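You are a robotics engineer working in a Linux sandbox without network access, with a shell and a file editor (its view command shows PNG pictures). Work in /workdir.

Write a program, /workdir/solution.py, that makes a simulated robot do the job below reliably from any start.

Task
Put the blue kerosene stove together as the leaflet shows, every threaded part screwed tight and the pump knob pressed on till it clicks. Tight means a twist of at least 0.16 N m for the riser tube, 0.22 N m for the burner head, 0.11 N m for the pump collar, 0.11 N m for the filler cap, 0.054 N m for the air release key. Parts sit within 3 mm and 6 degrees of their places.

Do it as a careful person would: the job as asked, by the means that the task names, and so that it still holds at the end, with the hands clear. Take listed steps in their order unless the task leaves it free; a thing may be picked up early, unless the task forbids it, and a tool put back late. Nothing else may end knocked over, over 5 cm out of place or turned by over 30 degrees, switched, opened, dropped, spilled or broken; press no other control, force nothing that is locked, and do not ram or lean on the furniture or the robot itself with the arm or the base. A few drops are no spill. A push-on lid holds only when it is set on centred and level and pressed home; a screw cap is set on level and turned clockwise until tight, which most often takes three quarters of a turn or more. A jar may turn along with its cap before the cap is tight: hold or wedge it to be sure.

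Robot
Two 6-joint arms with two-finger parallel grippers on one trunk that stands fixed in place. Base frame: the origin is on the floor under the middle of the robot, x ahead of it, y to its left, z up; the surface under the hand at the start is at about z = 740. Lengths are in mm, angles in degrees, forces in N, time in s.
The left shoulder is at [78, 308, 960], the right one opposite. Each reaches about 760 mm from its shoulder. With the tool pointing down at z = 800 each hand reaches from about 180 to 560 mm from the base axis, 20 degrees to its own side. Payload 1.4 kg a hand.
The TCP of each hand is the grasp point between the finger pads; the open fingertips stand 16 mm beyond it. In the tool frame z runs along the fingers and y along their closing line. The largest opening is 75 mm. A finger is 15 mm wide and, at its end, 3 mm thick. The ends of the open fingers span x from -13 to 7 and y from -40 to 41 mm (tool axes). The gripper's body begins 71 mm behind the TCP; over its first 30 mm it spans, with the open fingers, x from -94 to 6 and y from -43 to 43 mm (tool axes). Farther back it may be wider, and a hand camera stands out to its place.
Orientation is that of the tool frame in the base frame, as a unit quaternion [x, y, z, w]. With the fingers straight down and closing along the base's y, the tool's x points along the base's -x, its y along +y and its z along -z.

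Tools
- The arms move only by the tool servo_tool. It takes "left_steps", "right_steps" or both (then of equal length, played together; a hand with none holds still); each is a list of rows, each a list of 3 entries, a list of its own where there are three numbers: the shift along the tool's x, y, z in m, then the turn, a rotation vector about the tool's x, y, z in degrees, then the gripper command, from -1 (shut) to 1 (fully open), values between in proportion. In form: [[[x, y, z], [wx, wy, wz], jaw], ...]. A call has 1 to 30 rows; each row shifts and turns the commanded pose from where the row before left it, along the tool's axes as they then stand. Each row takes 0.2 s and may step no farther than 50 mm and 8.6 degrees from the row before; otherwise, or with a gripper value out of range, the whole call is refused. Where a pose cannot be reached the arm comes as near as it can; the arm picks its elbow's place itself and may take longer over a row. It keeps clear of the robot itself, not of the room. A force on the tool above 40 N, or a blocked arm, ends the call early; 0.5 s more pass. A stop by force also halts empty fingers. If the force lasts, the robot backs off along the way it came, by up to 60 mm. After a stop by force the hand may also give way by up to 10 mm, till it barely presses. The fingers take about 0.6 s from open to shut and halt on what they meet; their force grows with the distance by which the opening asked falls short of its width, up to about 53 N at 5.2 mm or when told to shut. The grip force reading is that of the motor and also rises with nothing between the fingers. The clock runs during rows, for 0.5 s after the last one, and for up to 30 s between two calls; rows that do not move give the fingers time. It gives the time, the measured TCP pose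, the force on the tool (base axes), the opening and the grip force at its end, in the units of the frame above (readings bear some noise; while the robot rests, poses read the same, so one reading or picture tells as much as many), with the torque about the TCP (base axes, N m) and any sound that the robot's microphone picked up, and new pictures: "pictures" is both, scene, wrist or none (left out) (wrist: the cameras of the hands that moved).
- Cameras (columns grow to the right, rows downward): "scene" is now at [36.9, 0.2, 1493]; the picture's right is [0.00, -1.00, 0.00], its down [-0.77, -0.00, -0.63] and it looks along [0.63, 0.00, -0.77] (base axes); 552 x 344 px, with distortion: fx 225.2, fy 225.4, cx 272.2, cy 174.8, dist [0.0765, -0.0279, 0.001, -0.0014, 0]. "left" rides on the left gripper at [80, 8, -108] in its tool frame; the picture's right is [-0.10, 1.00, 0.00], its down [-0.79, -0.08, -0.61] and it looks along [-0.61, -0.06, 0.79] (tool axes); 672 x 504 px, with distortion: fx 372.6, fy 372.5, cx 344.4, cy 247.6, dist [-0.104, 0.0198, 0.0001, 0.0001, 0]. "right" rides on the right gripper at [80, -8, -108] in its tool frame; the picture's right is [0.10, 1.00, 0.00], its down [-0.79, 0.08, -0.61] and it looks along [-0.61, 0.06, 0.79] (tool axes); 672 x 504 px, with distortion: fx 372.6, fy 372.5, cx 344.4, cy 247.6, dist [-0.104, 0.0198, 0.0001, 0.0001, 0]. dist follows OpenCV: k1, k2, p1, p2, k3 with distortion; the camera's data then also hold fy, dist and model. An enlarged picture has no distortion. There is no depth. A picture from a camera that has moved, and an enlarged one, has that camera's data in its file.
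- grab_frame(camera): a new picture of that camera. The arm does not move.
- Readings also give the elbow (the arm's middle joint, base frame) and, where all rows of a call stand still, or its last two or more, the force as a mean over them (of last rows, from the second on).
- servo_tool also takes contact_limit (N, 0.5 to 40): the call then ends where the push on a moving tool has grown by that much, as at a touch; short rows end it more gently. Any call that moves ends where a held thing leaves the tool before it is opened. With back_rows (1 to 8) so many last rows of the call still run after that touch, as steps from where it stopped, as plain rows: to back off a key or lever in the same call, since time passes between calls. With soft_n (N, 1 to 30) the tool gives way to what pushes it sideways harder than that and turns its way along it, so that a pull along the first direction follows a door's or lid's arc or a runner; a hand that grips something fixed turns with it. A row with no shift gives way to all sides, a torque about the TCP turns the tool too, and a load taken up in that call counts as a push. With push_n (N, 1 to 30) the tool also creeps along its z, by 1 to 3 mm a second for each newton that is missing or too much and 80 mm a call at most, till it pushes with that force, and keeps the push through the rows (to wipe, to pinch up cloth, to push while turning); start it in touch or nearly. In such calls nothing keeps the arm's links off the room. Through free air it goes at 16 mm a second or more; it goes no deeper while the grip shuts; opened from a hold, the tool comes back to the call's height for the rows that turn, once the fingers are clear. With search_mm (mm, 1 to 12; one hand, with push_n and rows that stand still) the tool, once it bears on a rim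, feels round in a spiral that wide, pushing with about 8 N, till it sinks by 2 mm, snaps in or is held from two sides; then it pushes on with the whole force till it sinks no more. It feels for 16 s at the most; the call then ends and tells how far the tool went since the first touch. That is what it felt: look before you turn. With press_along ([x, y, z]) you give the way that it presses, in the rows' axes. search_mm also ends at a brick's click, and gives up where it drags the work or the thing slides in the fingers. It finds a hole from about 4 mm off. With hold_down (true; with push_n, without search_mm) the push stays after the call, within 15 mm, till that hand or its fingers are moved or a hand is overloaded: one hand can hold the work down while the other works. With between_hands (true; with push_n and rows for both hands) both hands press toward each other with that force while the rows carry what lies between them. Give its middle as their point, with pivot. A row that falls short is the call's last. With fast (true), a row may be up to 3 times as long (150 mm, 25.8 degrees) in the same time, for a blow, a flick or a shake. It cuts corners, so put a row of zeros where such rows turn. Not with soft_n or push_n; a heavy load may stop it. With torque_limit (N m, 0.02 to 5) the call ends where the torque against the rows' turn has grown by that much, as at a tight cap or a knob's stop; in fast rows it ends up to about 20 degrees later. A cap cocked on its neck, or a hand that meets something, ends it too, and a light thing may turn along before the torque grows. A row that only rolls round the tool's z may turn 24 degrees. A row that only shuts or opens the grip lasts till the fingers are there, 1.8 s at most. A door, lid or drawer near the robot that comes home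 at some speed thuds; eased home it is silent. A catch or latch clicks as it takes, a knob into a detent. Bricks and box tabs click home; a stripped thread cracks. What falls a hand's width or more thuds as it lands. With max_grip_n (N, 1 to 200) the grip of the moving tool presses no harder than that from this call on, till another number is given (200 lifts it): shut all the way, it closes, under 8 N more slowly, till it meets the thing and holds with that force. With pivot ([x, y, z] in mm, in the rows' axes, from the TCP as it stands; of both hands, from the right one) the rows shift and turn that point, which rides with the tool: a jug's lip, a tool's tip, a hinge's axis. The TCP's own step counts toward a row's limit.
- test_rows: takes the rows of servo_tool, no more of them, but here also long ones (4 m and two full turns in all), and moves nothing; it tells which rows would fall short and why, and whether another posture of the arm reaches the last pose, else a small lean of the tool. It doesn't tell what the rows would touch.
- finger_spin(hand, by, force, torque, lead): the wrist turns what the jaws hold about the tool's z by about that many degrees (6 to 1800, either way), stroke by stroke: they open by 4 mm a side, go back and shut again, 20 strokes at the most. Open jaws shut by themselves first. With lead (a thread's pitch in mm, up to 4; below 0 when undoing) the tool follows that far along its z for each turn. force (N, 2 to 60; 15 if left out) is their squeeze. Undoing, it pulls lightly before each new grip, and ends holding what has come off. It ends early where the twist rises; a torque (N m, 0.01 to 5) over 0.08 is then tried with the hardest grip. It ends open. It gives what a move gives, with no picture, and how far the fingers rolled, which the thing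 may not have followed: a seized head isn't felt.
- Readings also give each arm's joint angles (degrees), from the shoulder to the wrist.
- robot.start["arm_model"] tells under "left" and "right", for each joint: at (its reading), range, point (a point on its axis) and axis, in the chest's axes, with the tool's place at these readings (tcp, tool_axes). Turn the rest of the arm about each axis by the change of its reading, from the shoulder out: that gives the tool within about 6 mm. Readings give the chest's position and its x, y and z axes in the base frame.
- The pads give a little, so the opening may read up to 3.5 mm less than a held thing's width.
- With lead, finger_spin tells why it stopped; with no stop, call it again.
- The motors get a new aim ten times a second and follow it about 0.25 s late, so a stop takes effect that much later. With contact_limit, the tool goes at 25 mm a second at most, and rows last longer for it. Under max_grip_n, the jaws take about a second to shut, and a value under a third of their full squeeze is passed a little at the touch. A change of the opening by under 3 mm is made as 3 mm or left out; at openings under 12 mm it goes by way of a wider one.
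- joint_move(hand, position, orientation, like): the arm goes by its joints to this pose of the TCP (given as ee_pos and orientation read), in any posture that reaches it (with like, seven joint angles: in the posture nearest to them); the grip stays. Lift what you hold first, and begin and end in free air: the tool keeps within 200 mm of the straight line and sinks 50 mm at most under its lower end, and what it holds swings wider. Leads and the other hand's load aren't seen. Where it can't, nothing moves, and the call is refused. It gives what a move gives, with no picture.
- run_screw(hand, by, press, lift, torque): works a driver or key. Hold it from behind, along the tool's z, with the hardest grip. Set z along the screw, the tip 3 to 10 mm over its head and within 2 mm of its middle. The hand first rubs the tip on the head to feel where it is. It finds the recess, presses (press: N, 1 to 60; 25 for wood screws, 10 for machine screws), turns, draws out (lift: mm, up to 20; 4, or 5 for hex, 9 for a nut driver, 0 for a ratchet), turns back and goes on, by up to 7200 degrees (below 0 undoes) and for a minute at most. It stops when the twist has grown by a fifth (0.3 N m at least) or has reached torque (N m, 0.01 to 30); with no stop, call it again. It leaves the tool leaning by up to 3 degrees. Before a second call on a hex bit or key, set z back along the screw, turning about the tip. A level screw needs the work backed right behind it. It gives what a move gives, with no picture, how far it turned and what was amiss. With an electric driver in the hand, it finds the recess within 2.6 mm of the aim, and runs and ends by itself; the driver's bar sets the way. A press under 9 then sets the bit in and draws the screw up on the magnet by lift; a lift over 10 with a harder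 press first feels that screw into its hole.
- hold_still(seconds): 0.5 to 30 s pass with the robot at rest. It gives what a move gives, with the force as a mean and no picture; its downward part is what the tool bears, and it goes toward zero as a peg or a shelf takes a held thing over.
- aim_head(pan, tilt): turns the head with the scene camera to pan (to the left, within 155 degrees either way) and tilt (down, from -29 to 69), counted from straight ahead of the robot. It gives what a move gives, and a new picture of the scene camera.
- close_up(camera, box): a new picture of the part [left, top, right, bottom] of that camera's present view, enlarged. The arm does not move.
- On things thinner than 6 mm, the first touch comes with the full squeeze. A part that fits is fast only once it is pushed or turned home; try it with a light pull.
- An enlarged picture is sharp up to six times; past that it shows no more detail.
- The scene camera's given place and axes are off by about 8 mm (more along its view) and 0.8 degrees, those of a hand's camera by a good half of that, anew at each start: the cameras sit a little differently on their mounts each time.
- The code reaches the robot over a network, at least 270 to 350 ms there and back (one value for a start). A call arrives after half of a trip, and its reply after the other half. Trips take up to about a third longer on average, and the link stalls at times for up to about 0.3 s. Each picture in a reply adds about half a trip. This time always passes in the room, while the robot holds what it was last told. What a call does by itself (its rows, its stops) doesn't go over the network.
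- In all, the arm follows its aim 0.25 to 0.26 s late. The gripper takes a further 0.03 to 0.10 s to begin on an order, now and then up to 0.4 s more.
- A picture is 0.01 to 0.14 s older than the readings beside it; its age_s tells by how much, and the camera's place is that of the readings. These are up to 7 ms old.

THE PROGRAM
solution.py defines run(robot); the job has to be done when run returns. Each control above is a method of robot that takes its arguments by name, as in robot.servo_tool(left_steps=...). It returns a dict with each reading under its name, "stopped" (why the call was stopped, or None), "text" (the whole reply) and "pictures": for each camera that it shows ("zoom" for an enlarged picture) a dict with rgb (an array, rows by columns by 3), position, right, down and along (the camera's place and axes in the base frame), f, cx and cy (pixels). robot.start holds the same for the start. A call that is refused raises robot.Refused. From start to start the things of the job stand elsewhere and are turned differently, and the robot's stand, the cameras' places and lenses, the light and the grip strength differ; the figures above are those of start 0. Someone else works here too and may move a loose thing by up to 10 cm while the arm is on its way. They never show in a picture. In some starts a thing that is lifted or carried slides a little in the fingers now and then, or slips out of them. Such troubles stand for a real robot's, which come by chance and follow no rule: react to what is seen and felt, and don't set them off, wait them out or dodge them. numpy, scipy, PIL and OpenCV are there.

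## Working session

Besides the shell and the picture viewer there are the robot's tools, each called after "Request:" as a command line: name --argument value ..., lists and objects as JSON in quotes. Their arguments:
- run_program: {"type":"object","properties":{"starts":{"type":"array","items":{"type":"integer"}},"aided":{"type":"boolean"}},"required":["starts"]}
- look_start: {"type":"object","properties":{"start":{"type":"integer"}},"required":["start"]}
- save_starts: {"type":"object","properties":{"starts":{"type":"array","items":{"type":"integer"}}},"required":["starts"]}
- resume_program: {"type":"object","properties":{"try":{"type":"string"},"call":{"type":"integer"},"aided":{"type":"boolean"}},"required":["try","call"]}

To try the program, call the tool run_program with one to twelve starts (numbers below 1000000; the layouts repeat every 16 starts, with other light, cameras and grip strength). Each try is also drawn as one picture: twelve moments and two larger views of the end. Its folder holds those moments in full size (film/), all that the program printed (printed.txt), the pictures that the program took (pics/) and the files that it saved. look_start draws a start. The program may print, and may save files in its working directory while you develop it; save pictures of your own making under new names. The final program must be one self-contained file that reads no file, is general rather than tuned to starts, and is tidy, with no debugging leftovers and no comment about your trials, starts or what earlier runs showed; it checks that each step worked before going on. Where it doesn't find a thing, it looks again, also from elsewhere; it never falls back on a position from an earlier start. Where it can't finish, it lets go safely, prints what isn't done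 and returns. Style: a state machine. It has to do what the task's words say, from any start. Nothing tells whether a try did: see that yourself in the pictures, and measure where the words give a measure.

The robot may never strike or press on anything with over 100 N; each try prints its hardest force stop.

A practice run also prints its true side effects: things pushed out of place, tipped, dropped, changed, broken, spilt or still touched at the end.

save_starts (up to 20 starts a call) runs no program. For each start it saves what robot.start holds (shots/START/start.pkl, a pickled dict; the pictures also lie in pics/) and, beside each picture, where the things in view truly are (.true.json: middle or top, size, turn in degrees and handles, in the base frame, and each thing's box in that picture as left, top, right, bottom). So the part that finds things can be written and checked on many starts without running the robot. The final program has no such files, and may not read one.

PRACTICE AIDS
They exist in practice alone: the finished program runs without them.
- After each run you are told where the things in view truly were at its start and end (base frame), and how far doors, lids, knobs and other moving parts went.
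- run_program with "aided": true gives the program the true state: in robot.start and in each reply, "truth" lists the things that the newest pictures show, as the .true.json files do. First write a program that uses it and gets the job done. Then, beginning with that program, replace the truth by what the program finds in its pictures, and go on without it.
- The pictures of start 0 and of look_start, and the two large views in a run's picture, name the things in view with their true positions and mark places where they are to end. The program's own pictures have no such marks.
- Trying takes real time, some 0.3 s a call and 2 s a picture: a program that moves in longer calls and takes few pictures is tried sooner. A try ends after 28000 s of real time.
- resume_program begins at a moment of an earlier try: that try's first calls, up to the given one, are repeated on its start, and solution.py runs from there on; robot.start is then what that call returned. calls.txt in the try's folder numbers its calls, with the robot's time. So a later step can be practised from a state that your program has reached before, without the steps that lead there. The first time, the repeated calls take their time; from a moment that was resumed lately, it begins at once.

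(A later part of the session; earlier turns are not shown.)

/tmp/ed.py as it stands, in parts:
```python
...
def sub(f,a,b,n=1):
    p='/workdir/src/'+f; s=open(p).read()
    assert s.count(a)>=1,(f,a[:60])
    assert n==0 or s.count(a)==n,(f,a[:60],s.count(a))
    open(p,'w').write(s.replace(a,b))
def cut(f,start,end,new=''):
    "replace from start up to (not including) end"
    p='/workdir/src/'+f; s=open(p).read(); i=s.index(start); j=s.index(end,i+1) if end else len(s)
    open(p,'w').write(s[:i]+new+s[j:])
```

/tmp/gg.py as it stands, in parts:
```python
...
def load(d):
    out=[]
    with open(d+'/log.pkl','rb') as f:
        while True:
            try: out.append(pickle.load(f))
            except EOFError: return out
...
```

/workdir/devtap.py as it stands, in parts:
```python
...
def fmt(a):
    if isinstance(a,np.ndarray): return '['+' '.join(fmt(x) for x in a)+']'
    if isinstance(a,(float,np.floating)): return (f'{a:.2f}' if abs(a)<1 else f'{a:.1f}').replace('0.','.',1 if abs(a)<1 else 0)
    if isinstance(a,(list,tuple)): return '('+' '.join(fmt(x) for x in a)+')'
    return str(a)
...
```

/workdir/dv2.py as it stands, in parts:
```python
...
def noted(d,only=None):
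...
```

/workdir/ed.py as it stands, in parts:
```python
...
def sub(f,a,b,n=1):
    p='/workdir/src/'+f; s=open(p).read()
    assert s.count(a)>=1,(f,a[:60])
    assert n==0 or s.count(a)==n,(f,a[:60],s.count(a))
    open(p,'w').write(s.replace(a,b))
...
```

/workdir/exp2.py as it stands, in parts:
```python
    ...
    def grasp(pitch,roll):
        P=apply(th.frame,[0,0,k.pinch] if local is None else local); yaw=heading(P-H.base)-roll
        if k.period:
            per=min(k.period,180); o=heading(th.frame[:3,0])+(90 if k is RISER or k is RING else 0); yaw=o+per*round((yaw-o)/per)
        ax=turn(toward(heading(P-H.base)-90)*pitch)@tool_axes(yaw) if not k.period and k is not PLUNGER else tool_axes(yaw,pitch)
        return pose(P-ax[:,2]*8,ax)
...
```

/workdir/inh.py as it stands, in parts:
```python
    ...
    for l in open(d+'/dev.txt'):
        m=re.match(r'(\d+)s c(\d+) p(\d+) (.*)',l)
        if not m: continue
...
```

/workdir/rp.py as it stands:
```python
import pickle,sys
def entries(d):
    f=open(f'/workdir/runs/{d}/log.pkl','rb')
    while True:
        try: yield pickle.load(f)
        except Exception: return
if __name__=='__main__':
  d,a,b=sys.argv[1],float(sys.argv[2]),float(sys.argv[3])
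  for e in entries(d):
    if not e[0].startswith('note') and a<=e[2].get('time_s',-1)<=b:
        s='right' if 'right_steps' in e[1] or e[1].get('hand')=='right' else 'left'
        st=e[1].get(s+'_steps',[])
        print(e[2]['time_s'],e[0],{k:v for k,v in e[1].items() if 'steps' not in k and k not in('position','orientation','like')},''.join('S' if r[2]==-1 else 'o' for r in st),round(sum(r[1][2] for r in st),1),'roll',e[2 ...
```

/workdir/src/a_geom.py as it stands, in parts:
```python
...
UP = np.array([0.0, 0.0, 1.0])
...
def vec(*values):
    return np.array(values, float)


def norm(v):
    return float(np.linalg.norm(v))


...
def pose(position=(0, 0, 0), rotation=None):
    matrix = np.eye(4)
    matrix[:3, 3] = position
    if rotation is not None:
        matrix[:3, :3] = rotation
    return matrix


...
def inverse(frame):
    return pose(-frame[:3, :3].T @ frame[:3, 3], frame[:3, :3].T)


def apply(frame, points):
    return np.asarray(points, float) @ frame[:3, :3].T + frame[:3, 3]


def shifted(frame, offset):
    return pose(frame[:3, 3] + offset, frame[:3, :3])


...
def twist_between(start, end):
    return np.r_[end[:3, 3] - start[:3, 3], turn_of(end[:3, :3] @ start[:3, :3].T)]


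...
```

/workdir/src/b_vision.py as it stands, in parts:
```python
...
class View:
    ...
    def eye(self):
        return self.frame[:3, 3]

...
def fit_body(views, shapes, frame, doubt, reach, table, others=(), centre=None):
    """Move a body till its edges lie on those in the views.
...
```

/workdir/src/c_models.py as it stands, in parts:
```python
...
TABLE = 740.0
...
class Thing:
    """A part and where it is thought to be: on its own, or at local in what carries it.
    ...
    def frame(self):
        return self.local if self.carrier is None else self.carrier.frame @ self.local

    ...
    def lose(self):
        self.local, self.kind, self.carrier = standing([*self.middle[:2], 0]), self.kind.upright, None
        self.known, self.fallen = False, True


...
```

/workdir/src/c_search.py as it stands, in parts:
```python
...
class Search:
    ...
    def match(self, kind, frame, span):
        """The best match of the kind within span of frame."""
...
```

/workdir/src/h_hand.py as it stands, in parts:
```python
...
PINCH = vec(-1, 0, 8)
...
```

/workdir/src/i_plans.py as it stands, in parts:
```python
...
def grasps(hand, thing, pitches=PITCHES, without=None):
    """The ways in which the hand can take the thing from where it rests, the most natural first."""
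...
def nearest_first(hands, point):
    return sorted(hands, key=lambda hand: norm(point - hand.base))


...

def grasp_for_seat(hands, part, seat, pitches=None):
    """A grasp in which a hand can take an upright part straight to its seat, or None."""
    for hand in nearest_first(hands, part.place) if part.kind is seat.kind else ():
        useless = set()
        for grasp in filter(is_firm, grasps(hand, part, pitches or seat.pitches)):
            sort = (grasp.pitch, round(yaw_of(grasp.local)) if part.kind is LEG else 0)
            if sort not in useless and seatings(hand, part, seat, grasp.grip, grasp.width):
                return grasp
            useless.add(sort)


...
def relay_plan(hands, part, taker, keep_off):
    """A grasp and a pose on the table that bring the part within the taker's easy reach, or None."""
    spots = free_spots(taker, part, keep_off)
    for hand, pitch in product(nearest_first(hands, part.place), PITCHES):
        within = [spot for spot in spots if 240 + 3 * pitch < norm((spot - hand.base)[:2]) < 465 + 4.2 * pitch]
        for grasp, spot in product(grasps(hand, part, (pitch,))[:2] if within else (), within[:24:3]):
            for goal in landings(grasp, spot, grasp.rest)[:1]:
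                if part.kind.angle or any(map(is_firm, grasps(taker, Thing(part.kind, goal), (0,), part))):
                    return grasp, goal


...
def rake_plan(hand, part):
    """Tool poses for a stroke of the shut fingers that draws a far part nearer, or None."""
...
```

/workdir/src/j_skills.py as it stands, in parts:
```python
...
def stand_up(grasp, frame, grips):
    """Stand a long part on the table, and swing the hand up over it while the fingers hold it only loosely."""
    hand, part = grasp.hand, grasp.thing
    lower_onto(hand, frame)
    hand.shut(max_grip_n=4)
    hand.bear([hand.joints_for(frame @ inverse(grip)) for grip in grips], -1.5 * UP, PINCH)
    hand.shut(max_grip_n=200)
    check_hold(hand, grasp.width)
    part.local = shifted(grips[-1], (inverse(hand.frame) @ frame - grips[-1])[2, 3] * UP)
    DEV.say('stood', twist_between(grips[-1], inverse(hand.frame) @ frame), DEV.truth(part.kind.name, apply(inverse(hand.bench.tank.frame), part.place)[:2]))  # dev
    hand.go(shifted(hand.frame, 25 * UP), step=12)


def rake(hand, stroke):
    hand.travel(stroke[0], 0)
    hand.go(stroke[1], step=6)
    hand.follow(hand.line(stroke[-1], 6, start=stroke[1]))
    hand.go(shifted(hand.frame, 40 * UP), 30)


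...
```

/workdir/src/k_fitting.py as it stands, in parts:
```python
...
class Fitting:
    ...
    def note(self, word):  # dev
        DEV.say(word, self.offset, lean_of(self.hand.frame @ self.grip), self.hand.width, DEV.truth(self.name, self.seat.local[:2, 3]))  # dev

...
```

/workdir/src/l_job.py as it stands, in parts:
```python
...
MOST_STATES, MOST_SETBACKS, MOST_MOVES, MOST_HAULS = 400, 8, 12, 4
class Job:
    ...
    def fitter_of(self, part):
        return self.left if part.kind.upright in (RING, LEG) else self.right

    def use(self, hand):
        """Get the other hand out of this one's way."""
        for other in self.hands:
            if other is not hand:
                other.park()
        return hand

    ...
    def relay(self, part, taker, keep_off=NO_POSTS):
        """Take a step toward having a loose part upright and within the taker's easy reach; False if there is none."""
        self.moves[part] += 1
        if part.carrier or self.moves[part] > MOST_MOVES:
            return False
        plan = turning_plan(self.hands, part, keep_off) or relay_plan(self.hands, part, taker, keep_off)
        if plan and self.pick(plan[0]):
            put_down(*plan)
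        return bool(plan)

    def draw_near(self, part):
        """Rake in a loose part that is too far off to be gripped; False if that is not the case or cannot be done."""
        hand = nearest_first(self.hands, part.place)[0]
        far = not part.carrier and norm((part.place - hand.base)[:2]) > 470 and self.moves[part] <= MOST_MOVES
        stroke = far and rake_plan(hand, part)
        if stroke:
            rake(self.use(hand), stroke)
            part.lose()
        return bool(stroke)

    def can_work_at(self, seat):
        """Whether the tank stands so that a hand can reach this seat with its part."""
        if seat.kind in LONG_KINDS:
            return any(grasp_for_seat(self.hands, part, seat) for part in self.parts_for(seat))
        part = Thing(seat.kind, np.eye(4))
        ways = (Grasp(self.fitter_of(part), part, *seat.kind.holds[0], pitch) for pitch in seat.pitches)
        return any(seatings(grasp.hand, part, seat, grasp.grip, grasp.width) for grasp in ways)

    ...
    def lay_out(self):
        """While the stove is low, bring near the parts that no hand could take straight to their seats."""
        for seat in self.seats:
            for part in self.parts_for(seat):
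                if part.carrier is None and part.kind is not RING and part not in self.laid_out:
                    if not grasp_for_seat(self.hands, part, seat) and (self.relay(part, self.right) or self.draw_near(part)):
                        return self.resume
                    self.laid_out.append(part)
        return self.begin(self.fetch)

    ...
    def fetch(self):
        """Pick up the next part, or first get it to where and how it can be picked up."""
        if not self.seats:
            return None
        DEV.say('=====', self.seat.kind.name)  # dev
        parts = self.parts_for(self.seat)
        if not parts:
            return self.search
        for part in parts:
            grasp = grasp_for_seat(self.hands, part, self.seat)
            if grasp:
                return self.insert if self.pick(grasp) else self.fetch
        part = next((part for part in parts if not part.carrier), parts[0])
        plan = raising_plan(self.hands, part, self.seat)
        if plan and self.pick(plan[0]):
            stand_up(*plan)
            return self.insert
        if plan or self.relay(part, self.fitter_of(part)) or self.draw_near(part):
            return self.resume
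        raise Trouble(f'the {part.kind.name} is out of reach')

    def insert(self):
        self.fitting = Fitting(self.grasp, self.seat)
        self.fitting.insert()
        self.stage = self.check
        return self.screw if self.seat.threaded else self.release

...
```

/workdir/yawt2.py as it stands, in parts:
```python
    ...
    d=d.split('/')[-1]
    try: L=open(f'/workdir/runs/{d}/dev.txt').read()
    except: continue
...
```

```bash
cd /workdir && cat > /tmp/e4.py <<'E'
import sys; sys.path.insert(0,'/workdir')
from ed import *
sub('j_skills.py',"""    part.local = shifted(grips[-1], (inverse(hand.frame) @ frame - grips[-1])[2, 3] * UP)
""","""    part.local = shifted(grips[-1], (inverse(hand.frame) @ frame - grips[-1])[2, 3] * UP)
    grasp.grip, grasp.rest = part.local, np.eye(4)
""")
sub('i_plans.py','''def grasp_for_seat(''','''def is_handy(hand, part, without=None):
    """Whether the part stands upright where the hand can take it firmly from straight above."""
    return not part.kind.angle and any(map(is_firm, grasps(hand, part, (0,), without)))


def grasp_for_seat(''')
sub('i_plans.py',"any(map(is_firm, grasps(taker, Thing(part.kind, goal), (0,), part))):","is_handy(taker, Thing(part.kind, goal), part):")
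cut('l_job.py','    def draw_near(','    def can_work_at(','''    def bring_near(self, part):
        """Take a step toward having a loose part handy, raking it in if it is too far off; False if there is none."""
        taker, hand = self.fitter_of(part), nearest_first(self.hands, part.place)[0]
        if part.carrier or self.moves[part] > MOST_MOVES or is_handy(taker, part):
            return False
        if self.relay(part, taker):
            return True
        stroke = norm((part.place - hand.base)[:2]) > 470 and rake_plan(hand, part)
        if stroke:
            rake(self.use(hand), stroke)
            part.lose()
        return bool(stroke)

''')
sub('l_job.py',"if part.carrier or self.moves[part] > MOST_MOVES:\n            return False\n        plan","if self.moves[part] > MOST_MOVES:\n            return False\n        plan")
sub('l_job.py',"(self.relay(part, self.right) or self.draw_near(part))","self.bring_near(part)")
sub('l_job.py',"if plan or self.relay(part, self.fitter_of(part)) or self.draw_near(part):","if plan or self.bring_near(part):")
E
python3 /tmp/e4.py; python3 inh.py '022_*' | cut -c1-420; cat dv.py | head -40
```

```text
## riser tube 400:30 -2.6,2.0,-1 s97 L8.9 | 401:33 -0.5,3.7,1 s96 L9.3 | 402:32 -0.2,0.3,1 s98 L8.6 | 404:30 -0.6,2.9,-2 s97 L8.9 | 405:57 -1.7,6.1,-3 s93 LNone | 407:32 0.6,-1.3,1 s98 L8.4 | 409:30 -1.3,-1.1,0 s98 L9.6 | 411:32 0.3,0.2,-1 s96 L8.7 | 412:30 0.2,-1.4,0 s97 L9.0 | 413:30 0.3,0.0,1 s98 L8.2 | 414:38 0.4,3.0,1 s98 L8.0
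## priming cup 400:35 0.4,-1.6,-0 s84 L11.6 | 401:38 0.2,-1.2,-0 s87 L11.6 | 402:45 0.8,-1.2,-1 s83 L12.0 | 404:35 -0.4,1.1,0 s68* L9.5 | 407:41 0.9,0.5,2 s60* L4.7 | 409:50 2.1,2.7,2 s64* L7.5 | 411:37 1.2,-3.2,-1 s87 L11.0 | 412:35 -0.3,2.6,1 s64* L10.3 | 413:35 -2.1,3.1,-0 s67* L8.2 | 414:44 -1.1,2.3,2 s60* L9.3
## burner head 400:40 1.4,-1.7,1 s100 L7.7 | 401:43 1.4,-0.7,1 s98 L6.8 | 402:50 1.7,-2.1,1 s95 L6.7 | 404:40 3.0,-2.6,1 s96 L9.1 | 407:48 0.3,1.7,3 s68* L6.3 | 409:57 1.4,-2.1,1 s98 L7.4 | 411:42 2.0,-3.4,1 s99 L7.6 | 412:42 1.4,-0.8,1 s100 L7.3 | 413:44 2.0,-2.6,0 s100 L7.2
## inner burner cap 400:45 2.0,-3.1,1 s92 L11.2 | 402:55 -0.4,-0.0,0 s74 L8.3 | 404:45 -0.3,-2.0,0 s76 L11.0 | 407:53 0.1,-2.1,0 s74 L10.7 | 409:62 1.0,-1.7,-1 s82 L9.1 | 411:47 0.7,-1.8,0 s80 L9.4 | 412:47 1.9,-0.8,0 s90 L9.4 | 413:49 -1.1,-0.4,-0 s65* L11.6
## outer burner cap 400:50 -1.2,-0.8,-1 s98 L7.1 | 402:60 1.6,-1.5,-2 s99 L7.8 | 404:50 -0.8,-1.7,-1 s99 L5.9 | 407:58 1.1,-2.7,-2 s99 L5.5 | 411:52 -0.2,-1.4,-1 s99 L5.9 | 413:54 0.3,-1.5,-1 s99 L7.3
## leg 400:55 -2.2,-1.0,-1 s96 L33.9 | 400:60 -1.1,-3.1,-0 s95 L32.9 | 400:65 1.2,-5.3,-2 s100 L35.7 | 404:55 -0.3,1.4,-1 s97 L31.8 | 404:60 -0.3,-2.6,-1 s96 L31.6 | 404:65 1.9,-2.1,-1 s100 L33.0 | 407:63 -1.2,-0.9,-1 s99 L32.0 | 407:68 -2.0,-0.7,-1 s95 L30.5 | 407:73 0.3,-3.3,-2 s100 L33.4 | 409:231 -0.4,2.9,-1 s85 L35.4 | 411:57 -1.6,-1.3,-1 s96 L35.4 | 411:62 6.8,1.4,3 s96 L30.0 | 411:67 1.0,-3.2,-1 s100 L33.3 | 4
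## filler cap 400:71 -0.5,1.1,1 s94 L9.5 | 403:46 0.4,1.1,1 s97 L9.4 | 404:75 -2.2,1.8,1 s100 L9.6 | 407:83 -3.1,2.3,1 s90 L9.3 | 409:236 -1.7,2.1,2 s93 L10.3 | 411:77 -1.9,2.3,1 s96 L11.3
## air release key 400:76 0.2,0.4,-1 s97 L4.7 | 403:51 -0.2,1.9,-1 s98 L5.3 | 404:80 -1.8,1.7,-1 s98 L4.5 | 407:88 -2.2,-0.3,-1 s100 L5.2 | 411:84 -0.2,-1.2,-1 s100 L3.6
## pump plunger 400:81 -3.3,2.1,-0 s100 L61.5 | 403:56 -0.1,-0.5,-0 s99 L62.1 | 404:85 -2.6,-0.2,-0 s100 L60.3 | 407:93 0.1,0.7,1 s100 L62.0 | 411:89 -1.2,2.0,-0 s100 L62.2
## pump collar 400:84 3.3,-0.9,1 s83 L37.9 | 403:59 0.2,-1.4,-0 s87 L35.6 | 404:88 0.5,-1.0,-1 s81 L36.9 | 407:96 -1.4,-1.3,-1 s90 L36.2 | 411:92 -0.7,-2.1,-1 s77 L36.2
## pump knob 400:93 -0.6,-0.2,0 s99 L6.2 | 403:67 -4.8,0.9,-0 s83 L2.7 | 404:95 -1.2,1.2,-0 s97 L6.6 | 407:103 -0.7,1.0,0 s99 L5.8 | 411:100 -0.1,0.6,0 s99 L5.2
## pot ring 404:70 -3.9,1.9,-9 s42* L5.4 | 407:78 0.8,-1.2,-2 s78 L8.9 | 411:72 -2.6,0.9,-3 s85 L-1.3
import sys; sys.path.insert(0,'/workdir/src'); sys.path.insert(0,'/workdir')
from b_vision import *
from devlog import load, rgb, rundir
from mont import mont
np.set_printoptions(precision=2,suppress=True,linewidth=170)
def views(run):
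    out=[]
    for n,k,r in load(run):
        for c,p in r.get('pictures',{}).items():
            v=View(rgb(p)); v.cam=k.get('camera',c); v.zoom=c=='zoom'; v.reply=r; v.file=p['file']; v.n=p['n']; out.append(v)
    return out
def draw(v,Es,s=1.0,frames=None,crop=None):
    im=cv2.resize(v.rgb[:,:,::-1],None,fx=s,fy=s,interpolation=cv2.INTER_CUBIC)
    for i,E in enumerate(Es):
        if not len(E.pixels): continue
        px=E.pixels if frames is None else v.project(apply(frames[i],E.local))
        sh=np.zeros(len(px)) if frames is None else E.shift(frames[i])
        t,w=E.targets(sh,1.5)
        for p,ww,o in zip(px,w,E.outline):
            cv2.circle(im,tuple(int(x) for x in((p+0.5)*s-0.5)*16),16 if s<2 else 20,((0,255,0) if o else (255,255,0)) if ww>0.3 else (255,0,255),-1,cv2.LINE_AA,4)
    if crop is not None:
        P=np.concatenate([E.pixels for E in Es]); a=np.maximum(P.min(0)-crop,0)*s; b=(P.max(0)+crop)*s
        im=im[int(a[1]):int(b[1]),int(a[0]):int(b[0])]
    return im
def plot(x,y,title='',c=None,size=(300,220),line=False):
    W,H=size; im=np.full((H,W,3),255,np.uint8); x=np.asarray(x,float); Y=np.asarray(y,float).reshape(len(x),-1)
    x0,x1,y0,y1=x.min(),x.max(),Y.min(),Y.max(); x1+=1e-9;y1+=1e-9
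    f=lambda a,b:(int(40+(a-x0)/(x1-x0)*(W-50)),int(H-20-(b-y0)/(y1-y0)*(H-40)))
    if y0<0<y1: cv2.line(im,f(x0,0),f(x1,0),(200,200,200))
    cols=[(200,0,0),(0,0,220),(0,150,0),(0,0,0),(180,0,180),(0,160,200)]
    for j in range(Y.shape[1]):
        for i in range(len(x)):
            col=cols[j] if c is None else cols[int(c[i]>0)]
            cv2.circle(im,f(x[i],Y[i,j]),2,col,-1)
            if line and i: cv2.line(im,f(x[i-1],Y[i-1,j]),f(x[i],Y[i,j]),col)
    for t,p in((title,(45,12)),(f'{y1:.2f}',(0,24)),(f'{y0:.2f}',(0,H-20)),(f'{x0:.1f}',(35,H-4)),(f'{x1:.1f}',(W-40,H-4))): cv2.putText(im,t,p,0,.38,(0,0,0))
    return im
```

```bash
cd /workdir && cat > ih3.py <<'E'
"dense multi-start on the first in-hand pictures of each grasp -> /tmp/ih_N.pkl"
import sys,re; from dv2 import *
from rp import entries
def events(d):
    fresh=False; out=[]
    for l in open(f'/workdir/runs/{d}/dev.txt'):
        m=re.match(r'(\d+)s c(\d+) p(\d+) (.*)',l)
        if not m: continue
        if m[4].startswith('shut'): fresh=True
        elif m[4].startswith('in hand') and fresh: out.append(int(m[3])); fresh=False
    return out
def cases(d):
    ns=events(d); V=noted(d,ns+[n-1 for n in ns])
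    for n in ns:
        w,v=V[n-1],V[n]; T=v.note['tool']
        part=min((t for t in v.things if t.kind.holds),key=lambda t:min(norm(apply(t.frame,h[:3,3])-T[:3,3]) for h,_ in t.kind.holds))
        yield n,w,v,T,part,v.gripper+[(t.kind.shapes,t.frame) for t in v.things if t is not part]
if __name__=='__main__':
  out=[]
  for d in sorted(glob.glob('runs/022_*'))[int(sys.argv[1])::2]:
    d=d[5:]
    if not glob.glob(f'runs/{d}/dev.txt'): continue
    try:
      for n,w,v,T,part,oth in cases(d):
        ax=block_diag(T[:3,:3],T[:3,:3]); ex=inverse(T)@part.frame; R={}
        def go(x,z,sp,re):
            f=fit_body([w,v],part.kind.shapes,T@shifted(ex,(x,0,z)),ax@np.diag(vec(*sp)**2)@ax.T,re,TABLE,oth,apply(T,PINCH))
            return twist_between(ex@pose(apply(inverse(ex),PINCH)),inverse(T)@f.frame@pose(apply(inverse(ex),PINCH))),f.support,f.clarity,f.evidence
        R[0,0]=go(0,0,(2,.7,2,.6,.8,1.5),6); R['w']=go(0,0,(5,1,5,1,7,2),14)
        if R[0,0][1]<.93:
            for x,z in product((-8,-4,0,4,8),(-8,-4,0,4,8)):
                if x or z: R[x,z]=go(x,z,(2,.7,2,.6,.8,1.5),6)
        out.append((d[-3:],n,part.kind.name,R))
    except Exception as e: print(d,repr(e))
  pickle.dump(out,open(f'/tmp/ih_{sys.argv[1]}.pkl','wb'))
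E
export OMP_NUM_THREADS=1 OPENBLAS_NUM_THREADS=1; time (timeout 560 python3 ih3.py 0 & timeout 560 python3 ih3.py 1; wait); cat > ih4.py <<'E'
import pickle,numpy as np
from devtap import fmt
D=pickle.load(open('/tmp/ih_0.pkl','rb'))+pickle.load(open('/tmp/ih_1.pkl','rb'))
for s,n,k,R in sorted(D,key=lambda d:(d[2],d[0])):
    b=max(R,key=lambda q:R[q][2]); r=R[b]; z=R[0,0]
    dist=lambda a:np.linalg.norm((a[0]-r[0])[[0,2]])
    if dist(z)<1: continue
    good=[q for q in R if dist(R[q])<1]
    print(s,n,k[-8:],'0:',fmt(z[0][[0,2,4]]),f'{z[1]:.2f} {z[2]:.2f}','best',fmt(r[0][[0,2,4]]),f'{r[1]:.2f} {r[2]:.2f}',' '.join(f'{q[0]},{q[1]}' if q!='w' else 'w' for q in good))
print(len(D))
E
python3 ih4.py
```

```text
407 48 ner head 0: [-1.6 1.9 2.7] 0.68 0.37 best [-.14 -2.8 .89] 1.00 0.62 -8,-4 -8,0 -4,-8 -4,-4 0,-8 0,-4 4,-8 4,-4
400 65 leg 0: [5.5 -5.3 -1.8] 1.00 0.77 best [7.1 -7.2 -2.3] 1.00 0.78 w
404 65 leg 0: [4.7 -2.1 -1.2] 1.00 0.75 best [6.2 -3.0 -1.8] 1.00 0.76 w
409 231 leg 0: [1.4 3.2 -.70] 0.85 0.56 best [.55 4.4 -.52] 0.86 0.57 -8,8 -4,8
411 67 leg 0: [3.4 -3.2 -1.0] 1.00 0.73 best [5.4 -4.4 -1.8] 1.00 0.74 w
413 72 leg 0: [2.8 -3.2 2.6] 0.79 0.67 best [3.9 6.0 1.3] 0.96 0.75 w -4,8 0,4 0,8 4,4 4,8 8,4 8,8
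413 81 leg 0: [4.8 -5.1 -1.7] 0.99 0.75 best [6.5 -7.1 -2.2] 1.00 0.75 w
402 60 rner cap 0: [2.2 -1.5 -1.5] 0.99 0.63 best [3.1 -2.0 -4.8] 0.99 0.69 w
404 50 rner cap 0: [-.44 -1.7 -1.1] 0.99 0.61 best [.98 -2.3 -6.6] 0.99 0.62 w
404 70 pot ring 0: [1.6 1.1 -9.0] 0.42 0.22 best [-1.4 5.1 -14.6] 0.74 0.44 w
404 35 ming cup 0: [-.37 1.1 .04] 0.68 0.29 best [.93 -2.4 -.35] 0.82 0.54 -4,-8 0,-8 4,-8 8,-8
407 41 ming cup 0: [.56 .50 1.7] 0.60 0.34 best [1.0 -1.5 -.32] 0.86 0.60 -4,-8 0,-8 0,-4 4,-8 4,-4 8,-8 8,-4
409 50 ming cup 0: [1.7 2.8 2.0] 0.64 0.35 best [2.1 .82 -.39] 0.81 0.58 0,-8 4,-8 8,-8
412 35 ming cup 0: [-.43 2.6 .51] 0.64 0.32 best [.84 -1.3 -.14] 0.84 0.57 -4,-8 -4,-4 0,-8 0,-4 4,-8 4,-4 4,0 8,-8 8,-4
413 35 ming cup 0: [-2.0 3.1 -.35] 0.67 0.29 best [-.26 -1.5 -.22] 0.82 0.55 -4,-8 0,-8 4,-8 8,-8
414 44 ming cup 0: [-1.5 2.4 1.9] 0.60 0.33 best [-1.0 .08 -.25] 0.86 0.59 -8,-4 -4,-8 -4,-4 0,-8 0,-4 4,-8 4,-4 8,-8 8,-4
404 85  plunger 0: [-2.2 -.42 -.26] 1.00 0.55 best [-3.3 .85 .48] 1.00 0.56 w
89
real	1m55.719s
user	2m36.089s
sys	0m0.332s
```

```bash
cd /workdir && wc -l src/*.py && cat src/h_hand.py
```

```text
    98 src/a_geom.py
   326 src/b_vision.py
   256 src/c_models.py
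   132 src/c_search.py
    56 src/d_chain.py
   184 src/e_arm.py
    51 src/f_belief.py
   218 src/g_bench.py
   246 src/h_hand.py
   286 src/i_plans.py
   172 src/j_skills.py
   376 src/k_fitting.py
   371 src/l_job.py
  2772 total
from g_bench import *


# ---------------------------------------------------------------------------
# An arm with its gripper and camera
# ---------------------------------------------------------------------------

ARM_ERRORS = {'offsets': ([0] * 6, [1, 1, 1, 2.5, 2.5, 2.5]),
              'backlash': ([0.19, 0.02, 0.02, 0.1, 0.15, 0.08], [0.05] * 6),
              'droop': ([0] * 6, [0.01, 0.5, 0.5, 0.5, 0.5, 0.5]),
              'tool': ([0] * 6, [4, 4, 4, 1.5, 1.5, 1.5]),
              'base': ([0] * 6, [4, 4, 3, 0.4, 0.4, 0.7])}
CLEAR_SIGHT = unit(vec(-0.3, -0.02, 1))
OPEN = 75.0
PINCH = vec(-1, 0, 8)


class Hand(Drive):
    """Poses here are where the tool truly is, as far as the belief tells."""

    def __init__(self, robot, side, bench):
        self.bench, self.belief = bench, bench.belief
        super().__init__(robot, side)
        self.unknowns = self.belief.add(*(np.ravel(column) for column in zip(*ARM_ERRORS.values())))
        self.lens = View(robot.start['pictures'][side])
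        self.mount = inverse(read_pose(robot.start, side)) @ self.lens.told
        self.fingers, self.reserve = np.eye(4), 0.0
        self.parking = joints_for(self.base, pose((250, self.sign * 470, 985), tool_axes(self.sign * 40, 10)))

    @property
    def held(self):
        return next(iter(self.bench.load_of(self)), None)

    def send(self, rows, **options):
        width, going = self.width, super().send(rows, **options)
        if self.held and self.width < width - 3:
            raise Trouble(f'the {self.held.kind.name} has slipped in the fingers')
        return going

    def model(self, joints, play):
        """The pose of the camera's bracket at this posture, as a function of the unknowns."""
        middle = apply(tool_at(self.base, joints), vec(-44, 0, -100))
        levers = joint_twists(self.base, joints, middle)[0][:, 2] / 300

        def bracket(values):
            offsets, backlash, droop, slant, footing = values[self.unknowns].reshape(5, 6)
            frame = tool_at(self.base, joints + offsets - backlash * play + droop * levers)
            return nudged(frame @ nudged(np.eye(4), slant), footing, self.base)
        return bracket

    def tool_for(self, joints, play=0):
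        return self.model(joints, play)(self.belief.values) @ self.fingers

    @property
    def frame(self):
        return self.tool_for(self.joints, self.play)

    def joints_for(self, tool, play=0):
        """The joint readings at which the tool truly has this pose, or comes nearest to it."""
        joints = joints_for(self.base, tool, stretch=True)
        for _ in range(3):
            wanted = tool_at(self.base, joints) @ inverse(self.tool_for(joints, play)) @ tool
            joints = joints_for(self.base, wanted, stretch=True)
        return joints

    def reaches(self, tool, slack=0.0):
        return (joint_slack(joints_for(self.base, tool, stretch=True)) > -12
                and joint_slack(self.joints_for(tool)) > slack + self.reserve)

    def outline(self, width, kind=None, grip=None):
        """Points (x, y, z, radius) of the gripper and of what it holds, in the tool's frame."""
        points = hull_points(round(width))
        points = np.c_[points, np.zeros(len(points))]
        if kind:
            load = np.vstack([kind.posts, np.c_[kind.corners, np.full(len(kind.corners), 0.01)]])
            points = np.vstack([points, np.c_[apply(grip, load[:, :3]), load[:, 3]]])
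        return points

    def gap(self, tool, outline, posts):
        """The least distance to the posts and the table; fingertips and held parts may come down to the table."""
        points = np.c_[apply(tool, outline[:, :3]), outline[:, 3]]
        allowance = np.where((outline[:, 2] > -20) | (outline[:, 3] > 0), 15, 0)
        return min(gap_between(points, posts), (points[:, 2] + allowance).min() - TABLE)

    def line(self, goal, step=20.0, turning=6.0, start=None):
        start = self.frame if start is None else start
        twist = twist_between(start, goal)
        count = int(max(norm(twist[:3]) / step, norm(twist[3:]) / turning)) + 1
        return [self.joints_for(nudged(start, twist * part)) for part in np.arange(1, count + 1) / count]

    def raised(self, joints, height):
        """Joints with the tool lifted to height, tipped outward as far as the reach makes that necessary."""
        tool = tool_at(self.base, joints)
        tool[2, 3] = max(height, tool[2, 3])
        for tip in range(0, 50, 4):
            lifted = joints_for(self.base, nudged(tool, np.r_[0, 0, 0, tip * toward(joints[0] - 90)]))
            if joint_slack(lifted) > -1:
                return lifted
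        return joints - vec(0, 12, 0, 0, 0, 0)

    def route(self, start, end, width):
        """A path of joints that keeps clear of the things on the table."""
        held = self.held
        outline = self.outline(self.width, held.kind, held.local) if held else self.outline(width)
        posts = self.bench.posts([held])
        ends = [self.tool_for(joints) for joints in (start, end)]
        gaps = [self.gap(tool, outline, posts) for tool in ends]
        best, widest = None, -1e9
        for lift in (None, 0, 30, 60, 100, 150, 210):
            stops = [start, end]
            if lift is not None:
                height = max(tool[2, 3] for tool in ends) + lift
                stops[1:1] = [self.raised(joints, height) for joints in stops]
            path = [joints for pair in zip(stops, stops[1:]) for joints in self.between(*pair)]
            least = 1e9
            for joints in path:
                tool = self.tool_for(joints)
                wanted = min([28] + [gap + 0.25 * norm(tool[:3, 3] - near[:3, 3]) for gap, near in zip(gaps, ends)])
                least = min(least, self.gap(tool, outline, posts) - wanted + 1)
            if least > widest:
                best, widest = path, least
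            if least >= 0:
                break
        DEV.say('tight route', round(widest)) if widest < 0 else None  # dev
        return best

    def between(self, start, end):
        """Joints on the way from start to end, a row apart."""
        tools = [tool_at(self.base, joints) for joints in np.linspace(start, end, 5)]
        steps = [twist_between(*pair) for pair in zip(tools, tools[1:])]
        count = 4 * max(max(norm(step[:3]) / 48, norm(step[3:]) / 13) for step in steps)
        return list(np.linspace(start, end, int(count + 0.97) + 1)[1:])

    def travel(self, goal, jaw=None):
        """Go to a pose, or to joints, through free air."""
        end = self.joints_for(goal) if goal.ndim == 2 else goal
        path = self.route(self.joints, end, max(self.jaw, jaw or 0))
        self.follow(path + [end], jaw, fast=True)

    def go(self, goal, jaw=None, step=20.0):
        self.follow(self.line(goal, step), jaw)

    def park(self):
        if abs(self.joints - self.parking).max() > 8:
            self.travel(self.parking)

    def exact_joints(self, goal):
        """Joints for a pose near by, allowing for the play that the move there takes up."""
        change = self.joints_for(goal, self.play) - self.joints
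        return self.joints_for(goal, np.clip(self.play + change / 0.15, -1, 1))

    def fine_joints(self, point, target):
        """Joints that bring a point of the tool to target by the shoulder and the wrist alone."""
        used = SHOULDER_ONLY + WRIST_ONLY > 0
        joints, play = self.joints.copy(), np.where(used, 1.0, self.play)
        for _ in range(3):
            shifts = joint_twists(self.base, joints, apply(tool_at(self.base, joints), point))[0]
            joints[used] += np.degrees(np.linalg.solve(shifts[used].T, target - apply(self.tool_for(joints, play), point)))
        return joints

    def miss(self, goal, point):
        """How far a point that rides with the tool is from where the goal would have it."""
        return apply(goal, point) - apply(self.frame, point)

    def place_at(self, goal, point, tolerance, step=8.0):
        """Go straight to a pose near by, and correct till a point of the tool is within tolerance sideways."""
        self.follow(self.line(goal, step)[:-1] + [self.exact_joints(goal)])
        misses = [self.miss(goal, point)]  # dev
        for _ in range(4):
            miss = self.miss(goal, point)
            if norm(miss * (1, 1, 0.5)) < tolerance:
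                break
            self.creep(self.exact_joints(goal))
            misses.append(self.miss(goal, point))  # dev
        DEV.say('place_at', misses)  # dev

    def shut(self, **options):
        self.send(self.rows([self.order] * 2, 0), **options)

    def let_go(self, jaw):
        """Open, with the motors' push taken off first."""
        self.send(self.rows([self.joints + self.sag]) + self.rows([self.order] * 2, min(jaw, OPEN)))

    def seeing(self, point, distance, pitch, roll, lean=0.0):
        """A tool pose from which point shows clear of the fingers."""
        axes = tool_axes(heading(point - self.base), pitch) @ turn([lean, 0, 0]) @ turn([0, 0, roll])
        return pose(point - axes @ (self.mount[:3, 3] + distance * CLEAR_SIGHT), axes)

    def visit(self, point, distance, roll=0.0, lean=0.0, pitch=0):
        """Go where the camera shows point, as upright as the reach allows; False if there is no such place."""
        outline, posts = self.outline(OPEN), self.bench.posts()
        for pitch in range(pitch, 56, 5):
            tool = self.seeing(point, distance, pitch, roll, lean)
            if self.reaches(tool, 2) and self.gap(tool, outline, posts) > 35:
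                self.travel(tool, OPEN)
                return True
        return False

    def look(self, at=None, magnify=1.0):
        bracket = self.model(self.joints, self.play)
        self.lens.frame = bracket(self.belief.values) @ self.mount
        if at is None:
            view = View(self.robot.grab_frame(camera=self.side)['pictures'][self.side])
        else:
            view = zoomed(self.robot, self.side, self.lens, at, magnify)
        view.place, view.unknowns = lambda values: bracket(values) @ self.mount, self.unknowns
        view.frame, view.tool = self.lens.frame, self.frame
        view.gripper = [(gripper_shapes(self.width), view.tool)]
        DEV.view(view, self.bench, self)  # dev
        return view

    def find_fingers(self, view):
        """Measure where the fingers stand before the camera."""
        others = [(gripper_shapes(self.width)[4:], view.tool)] + self.bench.bodies()
        fit = fit_body([view], finger_shapes(self.width), view.tool, [5, 5, 5, 0.01, 0.01, 0.01], 12, TABLE, others)
        DEV.say(self.side, 'fingers', (inverse(view.tool) @ fit.frame)[:3, 3], round(fit.support, 2))  # dev
        if fit.support > 0.6:
            self.fingers = self.fingers @ inverse(view.tool) @ fit.frame
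            view.gripper = [(gripper_shapes(self.width), fit.frame)]
        return fit.support > 0.6

    def inspect(self, views, expected):
        """Measure how the held part lies in the fingers; if not about as expected, it may have slid."""
        part, view = self.held, views[0]
        axes = block_diag(view.tool[:3, :3], view.tool[:3, :3])
        others = view.gripper + self.bench.bodies([part])
        narrow, wide = ((2, 0.7, 2, 0.6, 0.8, 1.5), 6), ((5, 1, 5, 1, 7, 2), 14)
        fits = []
        for slide, (spread, reach) in ((0, narrow), (0, wide), (4, narrow), (-4, narrow), (8, narrow), (-8, narrow)):
            fits.append(fit_body(views, part.kind.shapes, view.tool @ shifted(expected, (slide, 0, 0)),
                                 axes @ np.diag(np.square(spread)) @ axes.T, reach, TABLE, others, apply(view.tool, PINCH)))
            DEV.say('in hand', twist_between(expected, inverse(view.tool) @ fits[-1].frame), round(fits[-1].support, 2), fits[-1].count)  # dev
            if fits[0].support > 0.7 or fits[-1].support > 0.9:
                break
        best = max(fits, key=lambda fit: fit.support + 0.1 * (fit is fits[0])
                   - 0.012 * norm(twist_between(view.tool @ expected, fit.frame)))
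        if best.support > 0.45:
            part.local = inverse(view.tool) @ best.frame
        return best.support > 0.45

    def locate_tank(self, views):
        """The tank's pose as these views show it, which near by is truer than the belief's."""
        fit = self.bench.sight_tank(views)
        if not fit:
            raise Trouble('the tank is not in sight')
        return self.frame @ inverse(views[0].tool) @ fit.frame
```

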